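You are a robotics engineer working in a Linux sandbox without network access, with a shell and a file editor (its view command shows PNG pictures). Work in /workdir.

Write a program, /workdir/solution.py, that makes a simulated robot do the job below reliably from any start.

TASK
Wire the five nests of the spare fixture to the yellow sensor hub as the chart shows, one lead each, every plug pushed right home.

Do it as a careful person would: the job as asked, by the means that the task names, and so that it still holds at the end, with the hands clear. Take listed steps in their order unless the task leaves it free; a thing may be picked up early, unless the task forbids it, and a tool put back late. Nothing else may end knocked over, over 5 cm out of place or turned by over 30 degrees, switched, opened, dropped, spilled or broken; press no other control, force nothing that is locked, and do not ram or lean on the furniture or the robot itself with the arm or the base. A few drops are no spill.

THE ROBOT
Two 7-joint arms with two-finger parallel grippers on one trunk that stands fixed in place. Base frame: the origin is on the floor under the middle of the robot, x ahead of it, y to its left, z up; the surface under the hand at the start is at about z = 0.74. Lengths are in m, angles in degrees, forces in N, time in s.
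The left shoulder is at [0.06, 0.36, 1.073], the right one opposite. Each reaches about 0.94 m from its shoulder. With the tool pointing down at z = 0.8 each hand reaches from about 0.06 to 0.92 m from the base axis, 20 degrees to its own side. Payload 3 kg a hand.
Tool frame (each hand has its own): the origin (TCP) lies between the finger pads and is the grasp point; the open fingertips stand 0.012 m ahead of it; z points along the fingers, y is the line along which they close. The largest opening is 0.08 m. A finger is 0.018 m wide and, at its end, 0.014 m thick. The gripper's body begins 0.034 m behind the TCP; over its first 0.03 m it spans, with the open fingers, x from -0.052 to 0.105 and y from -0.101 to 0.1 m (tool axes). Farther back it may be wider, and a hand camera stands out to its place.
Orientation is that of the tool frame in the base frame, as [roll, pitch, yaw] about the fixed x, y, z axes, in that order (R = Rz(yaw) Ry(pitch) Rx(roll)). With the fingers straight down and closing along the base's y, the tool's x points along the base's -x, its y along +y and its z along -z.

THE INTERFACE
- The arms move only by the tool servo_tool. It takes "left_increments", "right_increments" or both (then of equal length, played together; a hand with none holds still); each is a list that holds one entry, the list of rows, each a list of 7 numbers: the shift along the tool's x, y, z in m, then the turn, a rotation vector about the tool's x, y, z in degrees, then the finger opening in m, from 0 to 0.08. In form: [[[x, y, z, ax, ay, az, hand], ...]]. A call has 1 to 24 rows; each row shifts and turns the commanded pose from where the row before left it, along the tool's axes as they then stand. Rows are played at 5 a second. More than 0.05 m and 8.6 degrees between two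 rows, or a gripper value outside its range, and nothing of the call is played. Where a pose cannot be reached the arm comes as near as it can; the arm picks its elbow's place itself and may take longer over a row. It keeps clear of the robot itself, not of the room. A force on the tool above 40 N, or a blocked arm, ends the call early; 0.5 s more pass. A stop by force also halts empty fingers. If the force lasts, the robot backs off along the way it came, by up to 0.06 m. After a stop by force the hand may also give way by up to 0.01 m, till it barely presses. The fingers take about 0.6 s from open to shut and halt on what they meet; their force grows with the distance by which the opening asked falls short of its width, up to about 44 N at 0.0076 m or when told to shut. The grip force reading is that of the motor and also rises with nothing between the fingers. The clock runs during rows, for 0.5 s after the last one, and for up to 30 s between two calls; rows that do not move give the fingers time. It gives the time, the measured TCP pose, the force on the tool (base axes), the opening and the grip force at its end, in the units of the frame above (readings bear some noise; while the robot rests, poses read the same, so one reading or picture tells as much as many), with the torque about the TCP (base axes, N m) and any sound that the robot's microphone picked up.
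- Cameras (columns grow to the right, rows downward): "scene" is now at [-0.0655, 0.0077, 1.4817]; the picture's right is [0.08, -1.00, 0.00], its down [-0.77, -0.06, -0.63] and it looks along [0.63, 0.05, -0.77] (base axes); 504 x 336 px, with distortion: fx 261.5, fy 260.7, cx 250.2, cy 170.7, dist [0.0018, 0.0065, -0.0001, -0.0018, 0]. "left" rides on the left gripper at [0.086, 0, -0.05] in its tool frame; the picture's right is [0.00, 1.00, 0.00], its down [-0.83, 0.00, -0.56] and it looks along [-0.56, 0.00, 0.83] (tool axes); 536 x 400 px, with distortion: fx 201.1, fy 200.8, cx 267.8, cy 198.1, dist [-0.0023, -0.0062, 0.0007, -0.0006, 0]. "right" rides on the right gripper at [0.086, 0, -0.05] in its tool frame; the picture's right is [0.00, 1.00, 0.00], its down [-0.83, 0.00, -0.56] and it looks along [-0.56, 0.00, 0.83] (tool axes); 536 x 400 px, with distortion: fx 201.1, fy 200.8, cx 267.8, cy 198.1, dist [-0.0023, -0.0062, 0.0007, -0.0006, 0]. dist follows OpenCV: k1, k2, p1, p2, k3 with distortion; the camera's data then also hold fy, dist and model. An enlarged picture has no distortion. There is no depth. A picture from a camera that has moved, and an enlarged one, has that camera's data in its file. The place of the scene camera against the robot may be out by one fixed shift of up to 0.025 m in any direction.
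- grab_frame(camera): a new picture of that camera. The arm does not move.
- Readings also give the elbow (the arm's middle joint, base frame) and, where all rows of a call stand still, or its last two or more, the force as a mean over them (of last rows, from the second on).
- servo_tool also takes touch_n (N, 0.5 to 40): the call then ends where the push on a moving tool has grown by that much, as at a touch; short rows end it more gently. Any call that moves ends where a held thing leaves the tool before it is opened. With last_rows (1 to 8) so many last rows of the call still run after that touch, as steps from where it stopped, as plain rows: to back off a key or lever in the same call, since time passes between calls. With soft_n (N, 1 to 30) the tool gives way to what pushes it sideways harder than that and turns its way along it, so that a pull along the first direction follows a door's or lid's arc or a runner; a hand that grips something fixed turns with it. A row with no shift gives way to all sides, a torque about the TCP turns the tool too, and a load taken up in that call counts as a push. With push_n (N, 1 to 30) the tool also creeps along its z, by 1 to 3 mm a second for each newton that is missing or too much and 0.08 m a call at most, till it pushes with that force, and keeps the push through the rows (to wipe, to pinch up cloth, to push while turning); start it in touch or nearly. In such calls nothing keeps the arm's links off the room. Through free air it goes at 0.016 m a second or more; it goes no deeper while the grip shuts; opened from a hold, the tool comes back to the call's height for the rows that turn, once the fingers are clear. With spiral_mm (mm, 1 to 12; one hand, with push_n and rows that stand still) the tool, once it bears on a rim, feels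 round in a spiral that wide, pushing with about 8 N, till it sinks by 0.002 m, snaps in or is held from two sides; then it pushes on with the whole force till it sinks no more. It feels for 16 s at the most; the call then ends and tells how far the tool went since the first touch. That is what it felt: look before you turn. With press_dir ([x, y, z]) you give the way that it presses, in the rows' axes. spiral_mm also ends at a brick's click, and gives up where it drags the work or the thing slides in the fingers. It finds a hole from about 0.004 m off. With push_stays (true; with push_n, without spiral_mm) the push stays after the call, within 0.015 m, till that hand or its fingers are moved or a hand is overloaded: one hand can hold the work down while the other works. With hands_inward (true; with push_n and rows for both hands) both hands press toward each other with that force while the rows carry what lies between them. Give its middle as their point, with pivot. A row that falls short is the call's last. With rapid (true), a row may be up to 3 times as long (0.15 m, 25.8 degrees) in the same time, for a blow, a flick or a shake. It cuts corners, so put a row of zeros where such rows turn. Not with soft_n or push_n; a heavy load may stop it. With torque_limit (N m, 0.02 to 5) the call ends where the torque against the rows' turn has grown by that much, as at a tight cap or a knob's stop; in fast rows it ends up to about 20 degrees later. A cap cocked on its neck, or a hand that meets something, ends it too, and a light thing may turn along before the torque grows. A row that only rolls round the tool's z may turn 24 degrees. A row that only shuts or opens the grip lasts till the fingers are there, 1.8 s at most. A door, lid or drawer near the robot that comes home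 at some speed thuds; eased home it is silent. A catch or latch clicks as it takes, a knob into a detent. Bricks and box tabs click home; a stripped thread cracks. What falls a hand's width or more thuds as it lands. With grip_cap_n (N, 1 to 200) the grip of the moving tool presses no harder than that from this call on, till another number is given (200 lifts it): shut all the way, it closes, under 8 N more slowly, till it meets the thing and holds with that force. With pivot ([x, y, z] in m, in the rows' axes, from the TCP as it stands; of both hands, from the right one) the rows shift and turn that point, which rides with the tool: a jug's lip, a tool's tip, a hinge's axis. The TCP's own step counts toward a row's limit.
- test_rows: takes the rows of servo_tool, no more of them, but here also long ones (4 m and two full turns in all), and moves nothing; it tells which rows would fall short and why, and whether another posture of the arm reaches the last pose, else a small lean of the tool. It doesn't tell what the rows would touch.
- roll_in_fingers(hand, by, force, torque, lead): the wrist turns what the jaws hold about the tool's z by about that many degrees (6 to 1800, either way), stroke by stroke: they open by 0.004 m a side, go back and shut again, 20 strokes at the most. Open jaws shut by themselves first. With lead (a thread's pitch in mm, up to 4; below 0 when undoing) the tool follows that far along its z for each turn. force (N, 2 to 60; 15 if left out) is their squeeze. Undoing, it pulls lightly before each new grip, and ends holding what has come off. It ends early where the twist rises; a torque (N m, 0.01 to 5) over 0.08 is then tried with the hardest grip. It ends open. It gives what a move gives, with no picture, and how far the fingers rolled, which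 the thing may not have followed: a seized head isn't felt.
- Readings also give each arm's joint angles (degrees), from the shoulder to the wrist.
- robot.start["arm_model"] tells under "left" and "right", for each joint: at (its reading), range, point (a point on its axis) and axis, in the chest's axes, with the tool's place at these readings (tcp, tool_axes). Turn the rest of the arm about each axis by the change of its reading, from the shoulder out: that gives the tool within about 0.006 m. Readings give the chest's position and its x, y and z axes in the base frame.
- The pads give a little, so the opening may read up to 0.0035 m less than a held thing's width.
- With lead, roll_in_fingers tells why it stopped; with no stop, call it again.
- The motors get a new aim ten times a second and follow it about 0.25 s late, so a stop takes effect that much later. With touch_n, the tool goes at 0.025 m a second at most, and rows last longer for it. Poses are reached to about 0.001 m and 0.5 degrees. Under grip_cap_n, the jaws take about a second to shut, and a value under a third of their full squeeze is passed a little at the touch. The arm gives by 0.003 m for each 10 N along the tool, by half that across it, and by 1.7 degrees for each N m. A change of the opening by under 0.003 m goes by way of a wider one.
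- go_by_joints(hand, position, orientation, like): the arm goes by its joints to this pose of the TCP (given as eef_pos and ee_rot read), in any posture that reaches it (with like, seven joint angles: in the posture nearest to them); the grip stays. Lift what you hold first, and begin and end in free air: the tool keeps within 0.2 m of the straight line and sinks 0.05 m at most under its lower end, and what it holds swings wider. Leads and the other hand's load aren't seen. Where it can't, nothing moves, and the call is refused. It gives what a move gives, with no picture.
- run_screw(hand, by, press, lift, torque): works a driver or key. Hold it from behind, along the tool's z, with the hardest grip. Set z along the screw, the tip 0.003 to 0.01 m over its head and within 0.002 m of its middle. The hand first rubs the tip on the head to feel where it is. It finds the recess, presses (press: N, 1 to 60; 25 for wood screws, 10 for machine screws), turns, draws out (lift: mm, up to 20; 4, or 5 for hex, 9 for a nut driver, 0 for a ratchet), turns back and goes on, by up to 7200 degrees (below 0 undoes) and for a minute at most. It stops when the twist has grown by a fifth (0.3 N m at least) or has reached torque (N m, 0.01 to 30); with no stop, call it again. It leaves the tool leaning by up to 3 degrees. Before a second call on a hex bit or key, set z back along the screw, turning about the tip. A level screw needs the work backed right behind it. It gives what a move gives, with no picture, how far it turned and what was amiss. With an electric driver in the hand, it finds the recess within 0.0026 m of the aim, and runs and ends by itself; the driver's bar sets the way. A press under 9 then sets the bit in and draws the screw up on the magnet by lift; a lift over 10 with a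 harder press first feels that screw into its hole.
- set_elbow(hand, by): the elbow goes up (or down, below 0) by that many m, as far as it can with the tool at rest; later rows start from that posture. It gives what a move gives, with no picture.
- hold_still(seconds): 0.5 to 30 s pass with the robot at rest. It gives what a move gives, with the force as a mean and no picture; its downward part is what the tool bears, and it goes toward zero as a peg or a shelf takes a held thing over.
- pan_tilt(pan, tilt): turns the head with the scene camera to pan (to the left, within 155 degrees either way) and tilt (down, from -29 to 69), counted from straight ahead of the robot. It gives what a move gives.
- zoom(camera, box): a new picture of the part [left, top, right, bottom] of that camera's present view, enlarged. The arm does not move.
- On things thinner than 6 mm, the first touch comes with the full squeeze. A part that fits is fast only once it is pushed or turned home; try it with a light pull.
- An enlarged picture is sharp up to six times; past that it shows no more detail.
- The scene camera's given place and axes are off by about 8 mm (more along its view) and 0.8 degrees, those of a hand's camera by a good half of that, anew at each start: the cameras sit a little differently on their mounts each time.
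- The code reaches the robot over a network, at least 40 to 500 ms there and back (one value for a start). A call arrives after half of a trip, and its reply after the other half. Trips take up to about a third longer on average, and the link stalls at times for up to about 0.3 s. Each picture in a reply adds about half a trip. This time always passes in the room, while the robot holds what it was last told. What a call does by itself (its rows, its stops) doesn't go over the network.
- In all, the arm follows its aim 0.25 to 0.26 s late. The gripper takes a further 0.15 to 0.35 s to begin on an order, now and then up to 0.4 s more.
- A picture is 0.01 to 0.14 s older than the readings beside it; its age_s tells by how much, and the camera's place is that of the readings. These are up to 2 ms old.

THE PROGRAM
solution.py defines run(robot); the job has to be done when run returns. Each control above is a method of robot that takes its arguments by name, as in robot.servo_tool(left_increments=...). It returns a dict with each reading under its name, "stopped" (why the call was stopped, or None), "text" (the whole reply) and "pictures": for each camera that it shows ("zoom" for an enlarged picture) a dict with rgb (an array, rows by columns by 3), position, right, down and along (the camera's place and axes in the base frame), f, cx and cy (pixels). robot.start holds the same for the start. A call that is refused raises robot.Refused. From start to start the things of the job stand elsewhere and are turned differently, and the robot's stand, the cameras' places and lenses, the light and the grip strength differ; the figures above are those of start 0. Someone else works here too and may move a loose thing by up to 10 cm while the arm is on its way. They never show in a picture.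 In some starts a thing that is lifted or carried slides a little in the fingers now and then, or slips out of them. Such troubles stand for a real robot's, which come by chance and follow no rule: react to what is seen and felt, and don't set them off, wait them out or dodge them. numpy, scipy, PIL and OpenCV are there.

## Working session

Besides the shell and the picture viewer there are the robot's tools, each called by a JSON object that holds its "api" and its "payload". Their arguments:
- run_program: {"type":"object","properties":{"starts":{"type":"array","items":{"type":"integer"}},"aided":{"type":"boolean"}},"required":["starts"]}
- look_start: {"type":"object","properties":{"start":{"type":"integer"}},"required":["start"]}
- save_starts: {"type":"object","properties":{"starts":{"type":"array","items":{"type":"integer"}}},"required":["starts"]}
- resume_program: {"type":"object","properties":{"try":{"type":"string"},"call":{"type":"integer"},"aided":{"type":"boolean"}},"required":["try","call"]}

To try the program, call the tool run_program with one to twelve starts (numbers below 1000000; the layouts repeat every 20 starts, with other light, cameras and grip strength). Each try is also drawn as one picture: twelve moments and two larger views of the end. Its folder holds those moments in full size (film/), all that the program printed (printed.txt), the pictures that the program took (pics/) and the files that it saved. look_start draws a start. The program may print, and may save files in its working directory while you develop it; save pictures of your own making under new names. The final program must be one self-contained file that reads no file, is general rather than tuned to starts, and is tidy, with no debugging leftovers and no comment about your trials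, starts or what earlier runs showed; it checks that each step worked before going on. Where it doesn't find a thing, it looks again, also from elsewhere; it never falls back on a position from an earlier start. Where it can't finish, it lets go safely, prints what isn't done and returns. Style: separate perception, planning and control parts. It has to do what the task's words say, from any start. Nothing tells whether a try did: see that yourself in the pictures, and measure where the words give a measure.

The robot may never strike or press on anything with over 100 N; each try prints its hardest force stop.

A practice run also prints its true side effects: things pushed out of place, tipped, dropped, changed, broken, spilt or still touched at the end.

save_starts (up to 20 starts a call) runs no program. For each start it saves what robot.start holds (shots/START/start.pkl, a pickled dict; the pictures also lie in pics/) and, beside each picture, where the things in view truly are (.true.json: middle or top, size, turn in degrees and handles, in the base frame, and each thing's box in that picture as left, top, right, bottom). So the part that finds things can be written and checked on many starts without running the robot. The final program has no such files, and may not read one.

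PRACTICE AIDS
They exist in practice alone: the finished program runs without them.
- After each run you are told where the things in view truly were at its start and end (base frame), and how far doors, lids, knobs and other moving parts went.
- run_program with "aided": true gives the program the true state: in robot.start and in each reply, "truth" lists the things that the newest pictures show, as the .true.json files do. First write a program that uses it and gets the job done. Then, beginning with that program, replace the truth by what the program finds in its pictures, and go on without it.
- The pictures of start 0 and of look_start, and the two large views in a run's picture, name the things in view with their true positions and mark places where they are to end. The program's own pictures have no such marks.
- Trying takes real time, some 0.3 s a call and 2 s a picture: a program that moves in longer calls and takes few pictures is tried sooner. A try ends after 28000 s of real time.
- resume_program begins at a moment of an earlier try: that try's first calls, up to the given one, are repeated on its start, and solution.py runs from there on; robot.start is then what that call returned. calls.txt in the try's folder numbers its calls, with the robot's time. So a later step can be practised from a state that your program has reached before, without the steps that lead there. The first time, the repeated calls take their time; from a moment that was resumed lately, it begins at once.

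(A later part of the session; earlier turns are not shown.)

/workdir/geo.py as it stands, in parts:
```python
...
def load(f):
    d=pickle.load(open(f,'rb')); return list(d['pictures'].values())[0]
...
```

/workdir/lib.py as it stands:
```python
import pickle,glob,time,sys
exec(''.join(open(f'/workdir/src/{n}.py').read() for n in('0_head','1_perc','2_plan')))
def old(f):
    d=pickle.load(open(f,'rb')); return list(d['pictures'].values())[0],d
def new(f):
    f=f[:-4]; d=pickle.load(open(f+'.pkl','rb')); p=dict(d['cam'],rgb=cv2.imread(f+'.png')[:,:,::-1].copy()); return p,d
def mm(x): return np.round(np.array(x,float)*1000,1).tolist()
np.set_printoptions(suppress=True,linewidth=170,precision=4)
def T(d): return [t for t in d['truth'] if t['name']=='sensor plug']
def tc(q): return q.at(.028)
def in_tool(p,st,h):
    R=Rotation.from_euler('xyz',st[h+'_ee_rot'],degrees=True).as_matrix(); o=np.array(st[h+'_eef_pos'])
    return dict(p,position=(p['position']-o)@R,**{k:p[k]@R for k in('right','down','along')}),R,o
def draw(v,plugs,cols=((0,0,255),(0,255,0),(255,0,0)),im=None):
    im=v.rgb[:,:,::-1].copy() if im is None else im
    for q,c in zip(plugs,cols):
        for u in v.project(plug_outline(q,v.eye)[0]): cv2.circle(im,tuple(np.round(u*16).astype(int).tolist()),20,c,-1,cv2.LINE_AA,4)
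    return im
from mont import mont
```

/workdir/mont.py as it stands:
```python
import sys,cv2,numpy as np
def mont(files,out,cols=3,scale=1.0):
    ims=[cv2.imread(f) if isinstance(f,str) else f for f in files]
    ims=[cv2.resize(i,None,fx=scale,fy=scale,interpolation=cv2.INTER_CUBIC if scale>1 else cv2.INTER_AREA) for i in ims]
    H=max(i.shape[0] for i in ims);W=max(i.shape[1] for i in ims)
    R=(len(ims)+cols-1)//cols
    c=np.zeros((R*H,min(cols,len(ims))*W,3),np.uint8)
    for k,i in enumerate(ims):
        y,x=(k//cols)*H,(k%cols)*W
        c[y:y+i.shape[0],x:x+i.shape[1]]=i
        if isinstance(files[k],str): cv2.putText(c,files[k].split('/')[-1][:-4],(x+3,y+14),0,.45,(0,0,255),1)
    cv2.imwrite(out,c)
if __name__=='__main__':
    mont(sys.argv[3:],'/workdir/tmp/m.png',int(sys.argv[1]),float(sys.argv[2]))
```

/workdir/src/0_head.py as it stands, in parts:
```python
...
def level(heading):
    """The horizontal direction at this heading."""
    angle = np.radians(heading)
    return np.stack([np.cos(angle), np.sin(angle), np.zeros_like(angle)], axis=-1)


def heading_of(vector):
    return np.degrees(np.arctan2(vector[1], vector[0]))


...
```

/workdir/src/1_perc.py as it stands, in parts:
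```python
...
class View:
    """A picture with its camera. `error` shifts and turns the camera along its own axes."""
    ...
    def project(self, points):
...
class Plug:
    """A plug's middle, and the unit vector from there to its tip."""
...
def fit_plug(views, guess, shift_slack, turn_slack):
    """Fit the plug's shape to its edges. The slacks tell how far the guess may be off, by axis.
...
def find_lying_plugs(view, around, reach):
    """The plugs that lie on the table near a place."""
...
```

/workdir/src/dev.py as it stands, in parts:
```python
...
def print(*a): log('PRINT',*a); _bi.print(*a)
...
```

```bash
cd /workdir; wc -l src/*.py; grep -v '^#' runs/015_start0/log.txt | cut -c1-260 | head -150
```

```text
   53 src/0_head.py
  460 src/1_perc.py
  212 src/2_plan.py
  102 src/3_ctl.py
  300 src/4_job.py
   73 src/dev.py
   79 src/x1.py
 1279 total
 CAL ([[518.5, 10.3, 773.9], [433.6, 20.2, 773.9]], {'left': ([3.0, -3.7, 2.0], [-0.01, -0.21, 0.67]), 'right': ([4.5, -1.2, 0.4], [0.14, -0.26, -0.03])}) [10, 10, 10, 10, 9, 10, 10, 10]
 CHART 0036 [(0, 3), (1, 0), (2, 4), (3, 1), (4, 2)]
 BENCH [[707.4, 279.2, 740.0], [850.2, -133.4, 740.0]] [-22.2, -0.3, 0.2]
 LYING 0039 6 of 6 ['[591, 292] h-13 err[3.1, 0.4, -0.1]', '[657, 314] h-13 err[2.3, 0.8, -0.1]', '[636, 464] h-27 err[0.8, -0.3, -0.1]', '[605, 398] h-11 err[2.7, 0.2, -0.1]', '[540, 376] h-10 err[3.3, 0.3, -0.0]', '[705, 466] h-28 err[-0.0, -0.8, -0.0]']
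 LYING 0040 2 of 3 ['[710, -235] h37 err[9.0, 0.1, -0.1]', '[636, -397] h-35 err[11.2, -1.8, -0.1]']
 LYING 0045 1 of 1 ['[537, 376] h-7 err[0.0, 0.8, -0.1]']
   TEXT stopped in row 6 (left hand): touch
 HANG 0064 [492.3, 281.9, 966.7] err[4.3, 4.8, -3.3] 
 HANG 0067 [501.2, 286.7, 970.1] err[0.3, -0.4, 0.1] 
 HANG 0069 [501.2, 286.4, 970.2] err[0.2, -0.6, 0.2] 
 HANG 0071 [501.2, 286.4, 970.2] err[0.2, -0.7, 0.2] 
 HELD 0076 right [5.3, 0.1, 11.2] slant 29.1 tilt 3 true [5.5, -0.1, 10.8] tilt 2
 HANG 0086 [477.4, 191.8, 1048.4] err[1.4, -30.1, -0.6] 
 HANG 0089 [476.7, 249.8, 1048.0] err[0.6, -3.1, -0.0] 
 HANG 0091 [477.0, 244.3, 1047.5] err[1.0, 0.3, -0.5] 
 HANG 0093 [477.2, 244.7, 1047.6] err[1.2, -0.3, -0.4] 
 HANG 0095 [477.2, 245.5, 1047.6] err[1.2, -0.5, -0.4] 
 HELD 0100 left [9.7, 0.3, 9.7] slant 29.6 tilt 3 true [10.1, 0.1, 8.9] tilt 1
 HELD 0112 left [10.0, 0.4, 9.5] slant 30.1 tilt 2 true [10.1, 0.4, 9.9] tilt 5
   TEXT the left tool went since the first touch: [-0.0019, -0.0004, -0.0113]
   TEXT heard: snap
   TEXT stopped in row 8 (left hand): it sank and bears again, or is held from two sides; the commanded pose is now the measured one
   TEXT stopped in row 7 (left hand): touch
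 HELD 0133 right [5.3, 0.2, 11.2] slant 29.0 tilt 1 true [5.1, -0.2, 11.0] tilt 2
   TEXT the right tool went since the first touch: [-0.0005, 0.0002, -0.0061]
   TEXT heard: snap
   TEXT stopped in row 8 (right hand): it sank and bears again, or is held from two sides; the commanded pose is now the measured one
   TEXT stopped in row 4 (right hand): touch
 LYING 0152 4 of 4 ['[591, 292] h-13 err[3.2, 0.4, -0.1]', '[657, 314] h-12 err[2.6, 0.9, -0.1]', '[636, 464] h-27 err[0.9, -0.2, -0.1]', '[705, 466] h-27 err[-0.1, -0.7, -0.0]']
 LYING 0153 2 of 3 ['[710, -235] h37 err[9.1, 0.1, -0.1]', '[635, -397] h-35 err[10.7, -1.6, -0.1]']
 LYING 0157 1 of 1 ['[626, -394] h-31 err[1.4, 0.8, -0.1]']
   TEXT stopped in row 6 (right hand): touch
 HANG 0176 [525.1, -318.4, 974.0] err[3.1, -15.3, -6.0] 
 HANG 0179 [498.3, -279.2, 978.7] err[0.3, -0.2, -0.3] 
 HANG 0181 [504.2, -284.8, 978.7] err[1.2, -0.8, -0.3] 
 HANG 0183 [504.1, -284.9, 978.7] err[1.2, -0.9, -0.3] 
 HANG 0185 [504.2, -284.9, 978.7] err[1.2, -0.9, -0.3] 
 HELD 0190 left [7.6, 0.6, 10.2] slant 32.6 tilt 1 true [8.1, -0.2, 9.3] tilt 4
 HANG 0200 [474.6, -237.1, 1057.8] err[1.6, 14.8, -1.2] 
 HANG 0203 [474.6, -243.6, 1056.7] err[0.6, 9.3, -2.3] 
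 HANG 0205 [462.6, -270.2, 1058.9] err[1.6, -2.2, -0.1] 
 HANG 0207 None [([0.46, -0.258, 1.058], 2)]
 HANG 0209 [471.9, -250.1, 1056.4] err[-1.1, -7.1, -2.6] 
 HANG 0211 [473.8, -243.2, 1056.7] err[0.8, 8.8, -2.3] 
 HANG 0213 [460.6, -252.6, 1058.6] err[0.5, -1.6, -0.4] 
 HANG 0215 [466.2, -242.8, 1058.5] err[-0.8, -2.9, -0.5] 
 HANG 0217 [464.1, -255.4, 1058.5] err[1.1, -2.4, -0.5] 
 HANG 0219 [464.1, -243.4, 1058.7] err[-0.9, -0.3, -0.3] 
 HANG 0221 [464.8, -252.0, 1058.5] err[0.8, -2.0, -0.5] 
 HANG 0223 [464.4, -246.6, 1058.6] err[-0.6, -0.6, -0.4] 
 HANG 0225 [466.0, -250.0, 1058.5] err[0.0, -1.0, -0.5] 
 HANG 0227 [465.2, -248.7, 1058.5] err[0.1, 0.3, -0.5] 
 HELD 0232 right [4.1, 0.1, 8.7] slant 28.7 tilt 4 true [4.5, 0.2, 8.5] tilt 2
 HELD 0244 right [4.2, 0.2, 8.6] slant 29.0 tilt 1 true [4.2, -0.5, 8.3] tilt 2
   TEXT the right tool went since the first touch: [0.0004, 0.0003, -0.0063]
   TEXT heard: snap
   TEXT stopped in row 8 (right hand): it sank and bears again, or is held from two sides; the commanded pose is now the measured one
   TEXT stopped in row 8 (right hand): touch
 HELD 0266 left [7.8, 0.4, 10.1] slant 33.2 tilt 5 true [8.4, -0.1, 9.5] tilt 7
   TEXT the left tool went since the first touch: [-0.0006, 0.0003, -0.0062]
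   TEXT heard: snap
   TEXT stopped in row 8 (left hand): it sank and bears again, or is held from two sides; the commanded pose is now the measured one
   TEXT stopped in row 8 (left hand): touch
 LYING 0283 4 of 4 ['[591, 292] h-13 err[3.3, 0.3, -0.1]', '[657, 314] h-12 err[2.6, 0.8, -0.1]', '[636, 464] h-27 err[0.9, -0.2, -0.1]', '[705, 466] h-27 err[0.1, -0.7, -0.1]']
 LYING 0284 1 of 1 ['[710, -235] h37 err[9.0, 0.1, -0.1]']
 LYING 0289 1 of 1 ['[701, -237] h34 err[-0.1, -2.2, -0.1]']
PRINT nest 4 to hub B: from close by, the plug is gone or has no room round it
 LYING 0294 4 of 4 ['[591, 292] h-13 err[3.3, 0.4, -0.1]', '[657, 314] h-12 err[2.5, 0.8, -0.1]', '[636, 464] h-27 err[0.9, -0.2, -0.1]', '[705, 466] h-28 err[-0.0, -0.7, -0.0]']
 LYING 0295 1 of 1 ['[710, -235] h37 err[9.1, 0.1, -0.1]']
 LYING 0300 1 of 1 ['[632, 465] h-28 err[-2.3, 0.8, -0.3]']
   TEXT stopped in row 5 (left hand): touch
 HANG 0319 [501.4, 263.2, 979.1] err[3.4, 9.3, -2.9] 
 HANG 0322 [503.2, 278.5, 981.6] err[-0.8, -6.6, -0.4] 
 HANG 0324 [507.8, 289.5, 982.4] err[-0.2, -9.6, -0.6] 
 HANG 0326 [504.9, 283.1, 981.8] err[-0.0, -0.9, -0.2] 
 HANG 0328 [504.3, 279.8, 981.8] err[0.4, -0.2, -0.2] 
 HANG 0330 [504.3, 279.9, 981.8] err[0.3, -0.1, -0.2] 
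 HELD 0335 right [3.6, 0.5, 12.3] slant 26.4 tilt 6 true [3.9, 0.0, 12.1] tilt 4
 HANG 0345 [477.7, 203.6, 1054.1] err[-0.4, -21.3, -0.9] 
 HANG 0348 [473.8, 262.5, 1053.9] err[1.8, 2.5, -0.1] 
 HANG 0350 [469.3, 234.0, 1054.4] err[1.2, -1.0, 0.4] 
 HANG 0352 [469.6, 236.0, 1054.2] err[0.6, -3.0, 0.2] 
 HANG 0354 [473.6, 256.4, 1053.9] err[0.5, -1.6, -0.1] 
 HANG 0356 [473.8, 258.7, 1053.9] err[0.8, -0.3, -0.1] 
 HANG 0358 [470.5, 245.6, 1054.0] err[1.5, 0.6, 0.0] 
 HANG 0360 [470.0, 241.2, 1054.1] err[1.0, -1.8, 0.1] 
 HANG 0362 [472.6, 250.3, 1053.9] err[1.6, 0.3, -0.1] 
 HANG 0364 [470.5, 243.1, 1054.1] err[0.4, -1.0, 0.1] 
 HANG 0366 [471.9, 246.9, 1053.9] err[0.9, -0.1, -0.1] 
 HANG 0368 [471.6, 248.2, 1054.0] err[0.6, -0.8, -0.0] 
 HANG 0370 [471.7, 247.8, 1053.9] err[0.7, -1.2, -0.1] 
 HELD 0375 left [5.1, 0.7, 11.4] slant 26.1 tilt 6 true [4.9, 0.2, 11.0] tilt 3
 HELD 0385 right [4.6, 0.3, 12.1] slant 24.4 tilt 4 true [3.4, 0.2, 13.2] tilt 2
   TEXT the right tool went since the first touch: [0.0007, -0.0001, -0.0079]
   TEXT heard: snap
   TEXT stopped in row 8 (right hand): it sank and bears again, or is held from two sides; the commanded pose is now the measured one
   TEXT stopped in row 5 (right hand): touch
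 HELD 0406 left [4.6, 0.5, 11.4] slant 28.0 tilt 0 true [5.4, 0.2, 11.0] tilt 1
   TEXT the left tool went since the first touch: [0.0017, -0.0007, -0.0113]
   TEXT heard: snap
   TEXT stopped in row 8 (left hand): it sank and bears again, or is held from two sides; the commanded pose is now the measured one
   TEXT stopped in row 6 (left hand): touch
 LYING 0425 2 of 2 ['[591, 292] h-13 err[3.3, 0.4, -0.1]', '[657, 314] h-13 err[2.9, 0.7, -0.1]']
 LYING 0426 1 of 1 ['[710, -235] h38 err[9.1, 0.1, -0.1]']
 LYING 0430 1 of 1 ['[585, 292] h-12 err[-2.3, -0.0, -0.3]']
   TEXT stopped in row 4 (left hand): touch
 HANG 0449 [496.0, 282.7, 974.9] err[4.0, 3.6, -2.1] 
 HANG 0452 [500.3, 280.3, 976.7] err[-2.7, 0.3, -0.3] 
 HANG 0454 [519.6, 276.8, 977.1] err[0.6, -0.2, 0.1] 
 HANG 0456 [510.4, 277.8, 976.8] err[0.4, -0.2, -0.2] 
 HANG 0458 [505.8, 279.1, 976.8] err[0.9, 0.1, -0.2] 
 HANG 0460 [506.4, 279.1, 976.8] err[0.4, 0.1, -0.2] 
 HELD 0465 right [6.3, 0.1, 12.8] slant 31.6 tilt 1 true [6.5, -0.1, 12.3] tilt 3
 HANG 0475 [453.4, 305.1, 1005.5] err[-3.7, -3.8, -1.5] 
 HANG 0478 [442.6, 298.8, 1008.1] err[2.5, -3.1, 0.1] 
 HANG 0480 [447.2, 295.0, 1007.6] err[3.1, 0.0, -0.4] 
 HANG 0482 [481.1, 270.8, 1000.9] err[6.2, -13.3, -5.1] 
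 HANG 0484 [486.7, 288.9, 1006.0] err[5.7, 4.0, -0.0] 
 HANG 0486 None [([0.501, 0.295, 1.005], 3)]
 HANG 0488 [489.4, 294.9, 1006.1] err[-2.6, -1.1, 0.1] 
 HANG 0490 [476.1, 291.0, 1006.2] err[1.1, -1.0, 0.2] 
 HANG 0492 [476.0, 291.2, 1006.2] err[1.0, -0.8, 0.2] 
 HANG 0494 [476.1, 290.9, 1006.2] err[1.1, -1.1, 0.2] 
 HELD 0499 left [4.0, 0.6, 10.6] slant 28.7 tilt 3 true [4.1, 0.5, 10.3] tilt 1
 HELD 0511 left [4.1, 0.5, 10.8] slant 27.4 tilt 1 true [4.1, 0.1, 10.7] tilt 3
   TEXT the left tool went since the first touch: [-0.0017, -0.0011, -0.0114]
   TEXT heard: snap
   TEXT stopped in row 8 (left hand): it sank and bears again, or is held from two sides; the commanded pose is now the measured one
   TEXT stopped in row 7 (left hand): touch
 HELD 0532 right [6.4, 0.1, 12.5] slant 35.8 tilt 8 true [6.4, 0.1, 11.5] tilt 11
PRINT nest 1 to hub D: the plug has shifted in the fingers
Traceback (most recent call last):
  File "solution.py", line 1198, in run
    try: main(_SPY)
         ~~~~^^^^^^
  File "solution.py", line 1126, in run
    wiring.join(ends)
    ~~~~~~~~~~~^^^^^^
  File "solution.py", line 902, in join
    self.next_step(ends)
    ~~~~~~~~~~~~~~^^^^^^
  File "solution.py", line 917, in next_step
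    self.unplug(OTHER[hand], sockets[OTHER[hand]])
    ~~~~~~~~~~~^^^^^^^^^^^^^^^^^^^^^^^^^^^^^^^^^^^
  File "solution.py", line 1113, in unplug
    raise RuntimeError("unplug")
RuntimeError: unplug

END 953.8
```

View /workdir/runs/015_start0/film.png

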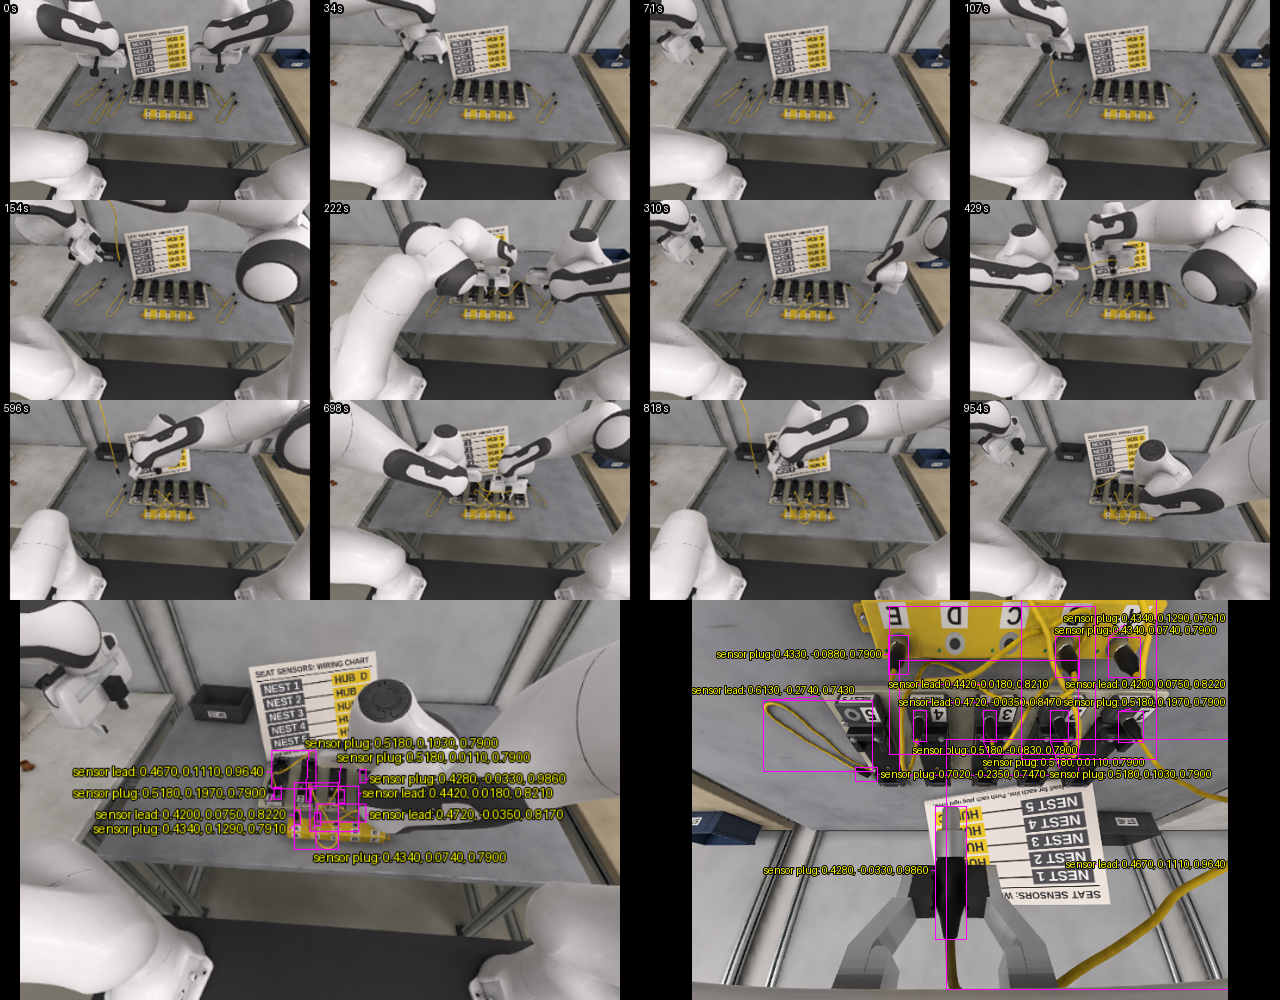

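```bash
cd /workdir && ls runs/015_start0/p/*.png | wc -l; P=runs/015_start0/p; python3 mont.py 3 1 $P/0039*.png $P/0040*.png $P/0426*.png $P/0045*.png $P/0289*.png $P/0064*.png $P/0067*.png $P/0076*.png $P/0532*.png; grep '^#' runs/015_start0/log.txt | sed -n 22,85p | cut -c1-200
```

```text
113
#46 t86.2 pick/take_plug/close_on_table  L2 [539,378,811] F[0,0,0] g27.6 J[26,20,-24,140,22,22,-205]
#47 t87.7 pick/take_plug/close_on_table  L4 [536,377,773] F[0,0,0] g27.6 J[13,25,-12,139,17,16,-202]
#49 t91.0 pick/take_plug/close_on_table {'touch_n': 3} L8 [539,378,756] F[0,1,-1] g27.6 J[1,27,-3,138,5,14,-193]
#50 t92.7 pick/take_plug/close_on_table {'touch_n': 3} L7 [539,378,752] F[1,0,0] g27.6 J[1,28,-2,138,5,13,-193]
#53 t95.9 pick/take_plug/close_on_table  L2 [539,377,752] F[0,0,1] g27.6 J[1,28,-2,138,5,13,-192]
#54 t97.5 pick/take_plug/close_on_table/grip  L3 [539,377,752] F[0,0,1] g13.5 J[1,28,-2,138,5,13,-192]
#55 t100.7 pick/take_plug {'touch_n': 8} L13 [539,377,783] F[0,0,-1] g13.5 J[2,22,-3,140,4,17,-192]
#57 t102.9 hold_up/park  R2 [450,-500,1100] F[0,-1,0] g80.3 J[14,-28,-30,139,-15,67,-96]
#58 t107.1 hold_up/rise  L18 [539,377,1049] F[0,0,0] g13.5 J[2,-10,-4,133,0,56,-188]
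#59 t111.1 hold_up  L17 [522,314,1284] F[0,1,0] g13.5 J[42,-41,-34,131,5,51,-206]
#60 t114.5 hold_up  L14 [510,270,1441] F[-1,0,-2] g13.5 J[76,-64,-42,126,-27,37,-192]
#61 t118.1 catch  R15 [467,-162,1080] F[0,0,0] g80.3 J[33,-21,-11,142,11,50,-68]
#62 t121.7 catch  R15 [486,177,1062] F[0,0,0] g80.3 J[47,13,3,111,29,30,-52]
#65 t126.4 catch  R6 [505,207,992] F[0,-1,0] g80.3 J[49,24,2,105,34,25,-56]
#72 t133.1 catch  R10 [524,281,981] F[1,0,1] g80.3 J[52,37,0,87,28,29,-48]
#73 t136.2 catch  R9 [501,285,982] F[0,0,0] g32.3 J[54,35,1,91,28,27,-47]
#74 t137.7 catch/grip  R3 [501,285,982] F[0,-1,1] g14.0 J[54,35,1,91,28,27,-47]
#78 t145.1 hand_over  L21 [484,432,1209] F[0,1,0] g13.5 J[49,-64,-56,138,-9,56,-151] R21 [483,171,1211] F[0,0,0] g13.9 J[40,1,12,116,20,14,-119]
#79 t149.9 hand_over  L21 [480,322,1090] F[0,0,0] g13.5 J[41,-34,-43,145,10,54,-84] R21 [508,334,1439] F[0,0,0] g13.9 J[51,30,9,53,-23,28,-160]
#80 t151.5 hand_over/grip  L3 [480,322,1090] F[0,0,0] g30.6 J[41,-34,-43,145,10,54,-84]
#82 t155.3 hand_over/grip  L3 [480,322,1090] F[0,0,0] g80.0 J[41,-34,-43,145,10,54,-84]
#84 t158.0 catch  L5 [487,424,1061] F[-1,0,0] g80.0 J[39,-30,-56,141,8,58,-96]
#87 t163.7 catch  L11 [488,267,1076] F[-1,0,0] g80.0 J[45,-29,-40,146,15,48,-82]
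#96 t170.9 catch  L4 [500,251,1059] F[0,-1,0] g80.0 J[49,-25,-42,146,18,44,-84]
#97 t174.0 catch  L9 [477,246,1060] F[0,0,1] g32.5 J[46,-30,-39,150,16,43,-81]
#98 t175.6 catch/grip  L3 [477,246,1060] F[0,-1,0] g14.2 J[46,-30,-39,150,16,43,-81]
#102 t181.6 carry  L15 [480,339,1119] F[0,1,-1] g14.2 J[43,-33,-44,138,1,65,-100] R15 [496,251,1309] F[-1,0,0] g13.9 J[52,10,2,92,-17,22,-105]
#103 t185.2 carry  L15 [484,431,1179] F[0,0,0] g14.2 J[47,-32,-50,121,-8,84,-126] R15 [485,169,1180] F[0,0,1] g13.9 J[53,3,-2,113,-14,24,-52]
#104 t188.9 carry  L15 [502,222,1138] F[-1,0,-1] g14.2 J[64,-18,-45,121,-2,78,-133] R15 [460,-30,1140] F[0,0,0] g13.9 J[46,-19,-6,137,-10,36,-10]
#105 t192.4 carry  L15 [518,10,1098] F[0,0,0] g14.2 J[71,15,-42,97,17,85,-154] R15 [436,-231,1099] F[0,-1,-1] g13.9 J[26,-35,-5,152,-11,49,28]
#106 t194.0 carry  L5 [520,12,991] F[0,0,0] g14.2 J[70,21,-40,106,22,72,-158] R5 [438,-231,989] F[1,0,0] g13.9 J[24,-24,-5,161,-14,29,30]
#107 t195.4 plug_in  L4 [521,10,934] F[0,0,0] g14.2 J[62,33,-36,96,31,84,-164]
#110 t198.5 plug_in  L6 [523,11,847] F[0,1,0] g14.1 J[60,41,-32,97,35,76,-168]
#113 t201.4 plug_in/push_home  L4 [514,11,831] F[0,0,0] g14.1 J[59,42,-31,98,36,76,-168]
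#115 t204.2 plug_in/push_home {'touch_n': 4} L6 [515,11,817] F[1,0,-1] g14.1 J[59,44,-30,97,36,75,-168]
#116 t209.1 plug_in/push_home/press {'push_n': 20, 'spiral_mm': 4} L8 [513,10,803] F[1,0,2] g14.1 J[57,45,-29,97,36,74,-168]
#118 t212.2 plug_in/push_home {'touch_n': 3.5} L11 [513,10,803] F[0,0,0] g14.1 J[57,45,-29,97,36,74,-168]
#120 t215.5 plug_in/push_home/press {'push_n': 18} L8 [514,10,803] F[-5,4,17] g14.1 J[57,45,-28,97,36,74,-168]
#122 t218.8 plug_in/withdraw/grip  L3 [514,10,804] F[0,0,1] g27.8 J[57,45,-28,97,36,74,-168]
#123 t221.5 plug_in/withdraw {'touch_n': 6} L8 [543,9,823] F[0,0,0] g27.8 J[54,46,-28,90,34,78,-167]
#124 t227.0 plug_in/withdraw {'touch_n': 6} L19 [563,10,913] F[0,0,0] g27.8 J[53,41,-30,85,31,88,-164]
#125 t228.6 plug_in/withdraw/park/rise  L5 [562,10,1021] F[1,-1,0] g27.8 J[53,34,-32,79,28,99,-160]
#126 t234.8 plug_in/withdraw/park  L24 [448,501,1091] F[0,0,0] g79.9 J[32,-36,-45,139,-26,69,-87]
#128 t238.7 plug_in  R11 [430,-88,933] F[0,0,0] g13.9 J[6,-6,28,153,-56,15,87]
#131 t241.8 plug_in  R6 [431,-87,850] F[0,0,0] g13.9 J[-19,16,51,146,-95,25,118]
#134 t244.8 plug_in/push_home  R4 [432,-88,828] F[0,-1,0] g13.9 J[-37,37,69,146,-107,46,118]
#136 t247.5 plug_in/push_home {'touch_n': 4} R5 [432,-88,815] F[0,0,-1] g13.9 J[-37,42,69,145,-111,49,118]
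#137 t252.5 plug_in/push_home/press {'push_n': 20, 'spiral_mm': 4} R8 [432,-88,802] F[0,0,0] g13.9 J[-37,47,68,145,-114,53,119]
#139 t254.9 plug_in/push_home {'touch_n': 3.5} R11 [432,-88,803] F[0,-1,0] g13.9 J[-38,49,69,145,-115,55,118]
#141 t258.2 plug_in/push_home/press {'push_n': 18} R8 [432,-87,802] F[0,-7,19] g13.9 J[-37,49,69,145,-115,55,118]
#143 t261.2 plug_in/withdraw/grip  R3 [432,-87,803] F[0,0,0] g28.0 J[-38,50,69,145,-115,57,118]
#144 t263.9 plug_in/withdraw {'touch_n': 6} R8 [403,-87,822] F[0,0,1] g28.0 J[-43,51,76,150,-113,60,119]
#145 t269.4 plug_in/withdraw {'touch_n': 6} R19 [383,-88,913] F[0,0,2] g28.0 J[-58,48,98,156,-97,61,110]
#146 t271.0 plug_in/withdraw/park/rise  R5 [382,-87,1025] F[0,0,0] g28.0 J[-67,55,119,153,-80,72,98]
#147 t277.2 plug_in/withdraw/park  R24 [451,-501,1092] F[0,0,0] g80.0 J[-108,81,120,133,-61,104,-58]
#148 t282.4 plug_in/withdraw/park go_by_joints{'hand': 'right'} R0 [450,-500,1100] F[0,0,0] g80.0 J[-6,-25,-11,139,-5,65,-105]
#151 t285.6 pick/park  L2 [451,500,1100] F[0,0,0] g79.9 J[32,-36,-45,138,-26,70,-87] R2 [450,-500,1100] F[0,0,0] g80.0 J[-6,-25,-11,139,-5,65,-105]
#154 t291.1 pick/take_plug  R14 [629,-394,1021] F[0,1,1] g80.0 J[5,6,-8,117,1,55,-149]
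#155 t293.3 pick/take_plug  R8 [631,-392,852] F[-1,0,0] g80.0 J[3,23,-6,122,4,33,-151]
#158 t295.9 pick/take_plug/close_on_table  R2 [621,-391,814] F[0,0,1] g28.0 J[1,26,-4,124,3,28,-155]
#159 t297.3 pick/take_plug/close_on_table  R4 [620,-392,774] F[0,0,0] g28.0 J[2,32,-4,123,5,24,-156]
#161 t300.4 pick/take_plug/close_on_table {'touch_n': 3} R7 [620,-392,756] F[-1,0,-1] g28.0 J[1,35,-4,122,6,22,-156]
#162 t302.1 pick/take_plug/close_on_table {'touch_n': 3} R7 [620,-392,752] F[0,0,0] g28.0 J[1,35,-4,122,5,22,-156]
#165 t305.3 pick/take_plug/close_on_table  R2 [620,-391,754] F[0,-1,0] g28.0 J[1,35,-4,122,5,22,-156]
```

View /workdir/tmp/m.png

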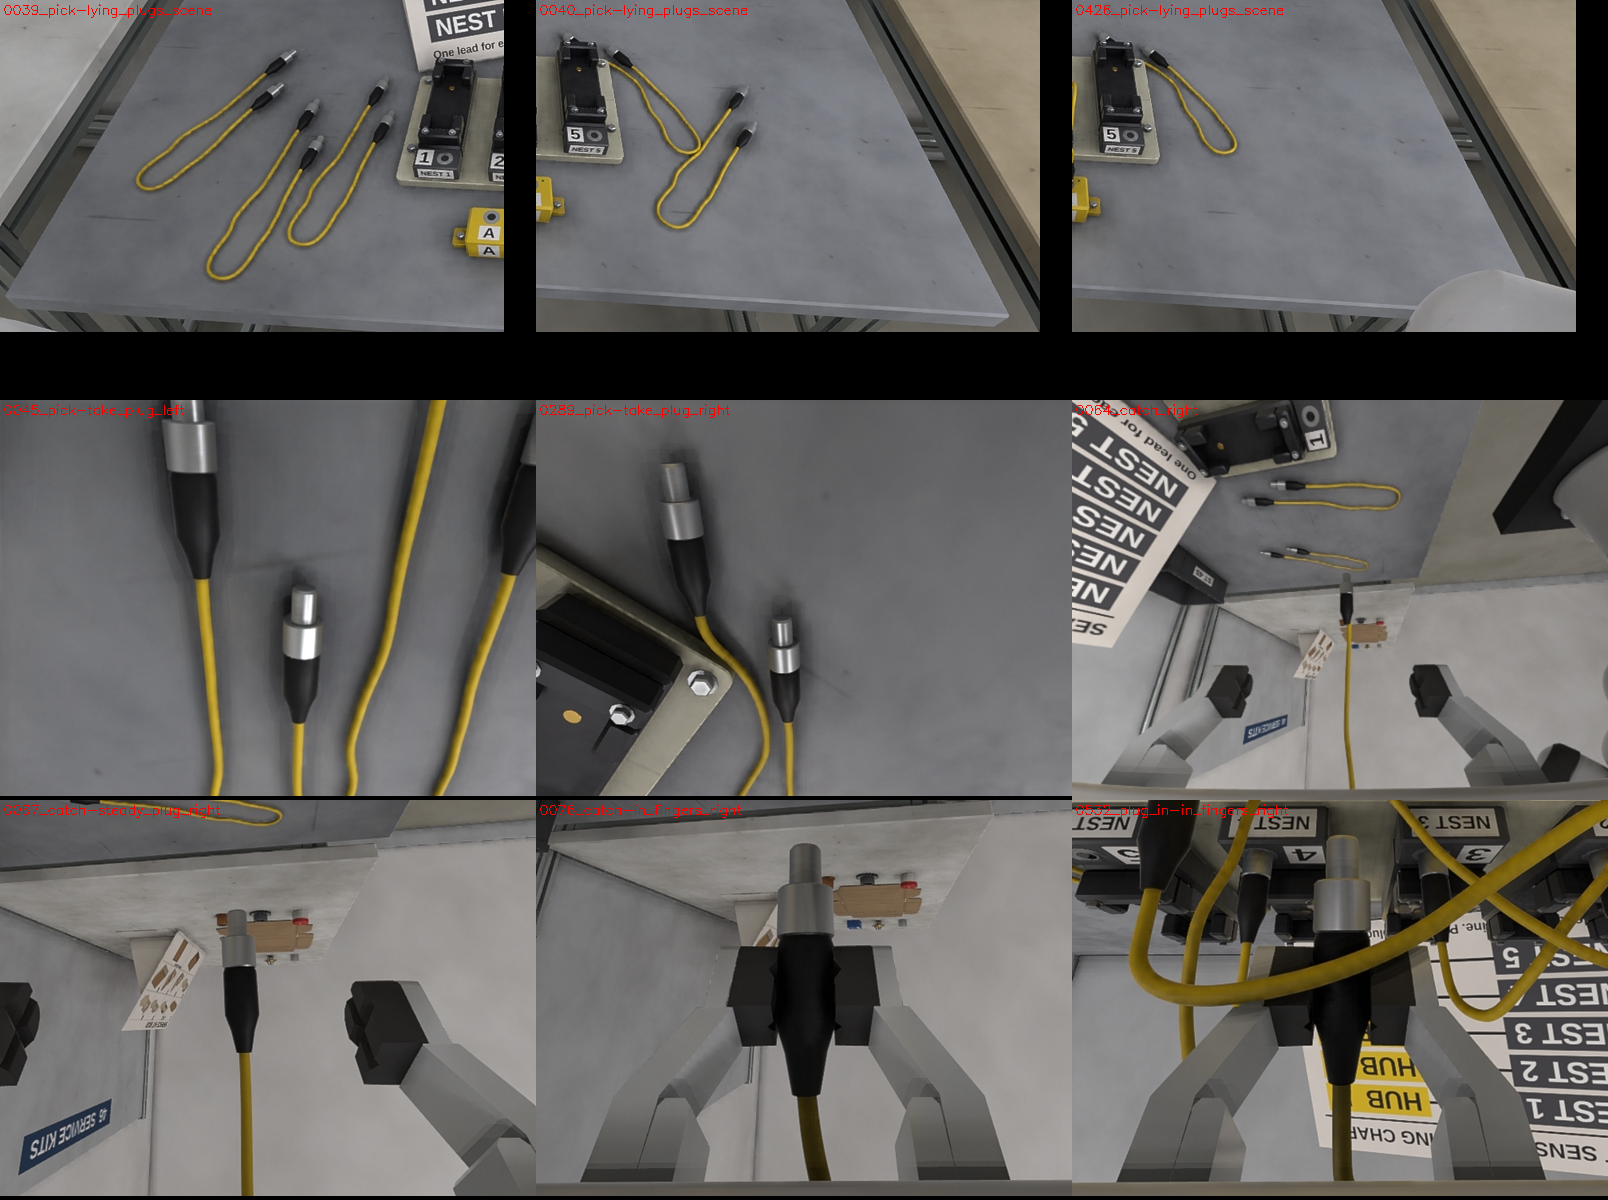

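```bash
cd /workdir && cat > t5.py <<'EOF'
from lib import *
R='runs/015_start0/'
S,F,E=pickle.load(open(R+'bench.pkl','rb'))
ims=[]
for f in sorted(glob.glob(R+'p/*take_plug*.png')):
    p,d=new(f); h='left' if 'left' in f else 'right'; v=View(p,E[h]); o=np.array(d['state'][h+'_eef_pos'])
    t=min(T(d),key=lambda t:np.linalg.norm(t['centre']-o))
    tp=Plug(np.array(t['centre'])-.001*level(t['yaw']+90),level(t['yaw']+90))
    P=find_lying_plugs(v,np.array(t['centre']),(.06,.06))
    q,sh=fit_plug([v],tp,(.004,.004,.0005),(2,2,8))
    print(f[-35:],t['yaw']+90,[(round(heading_of(q.axis),1),mm(q.middle-tp.middle),fit_plug([v],q,(.004,.004,.0005),(2,2,8))[1]) for q in P],'| from truth',heading_of(q.axis).round(1),mm(q.middle-tp.middle),sh)
    im=draw(v,[tp]+P); u=v.project(tp.middle).astype(int); ims.append(cv2.resize(im[max(u[1]-100,0):u[1]+100,u[0]-70:u[0]+70],None,fx=2,fy=2))
mont(ims,'tmp/m.png',5,1)
EOF
python3 t5.py
```

```text
art0/p/0045_pick-take_plug_left.png -12.0 [(np.float64(-11.7), [-0.3, -1.0, -0.2], np.float64(0.975))] | from truth -11.7 [-0.2, -1.0, -0.2] 0.975
rt0/p/0157_pick-take_plug_right.png -36.0 [(np.float64(-35.2), [-1.1, 0.1, -0.3], np.float64(0.825))] | from truth -35.2 [0.3, -0.8, -0.0] 0.85
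rt0/p/0289_pick-take_plug_right.png 38.0 [(np.float64(34.4), [1.3, -1.1, -0.0], np.float64(0.875))] | from truth 37.7 [0.6, -0.1, 0.0] 0.875
art0/p/0300_pick-take_plug_left.png -29.0 [(np.float64(-28.5), [-2.3, 0.8, -0.4], np.float64(0.75))] | from truth -28.4 [-0.8, 0.0, -0.1] 0.775
art0/p/0430_pick-take_plug_left.png -13.0 [(np.float64(-12.9), [-0.4, -0.4, -0.2], np.float64(0.8))] | from truth -12.9 [-0.4, -0.4, -0.2] 0.8
```

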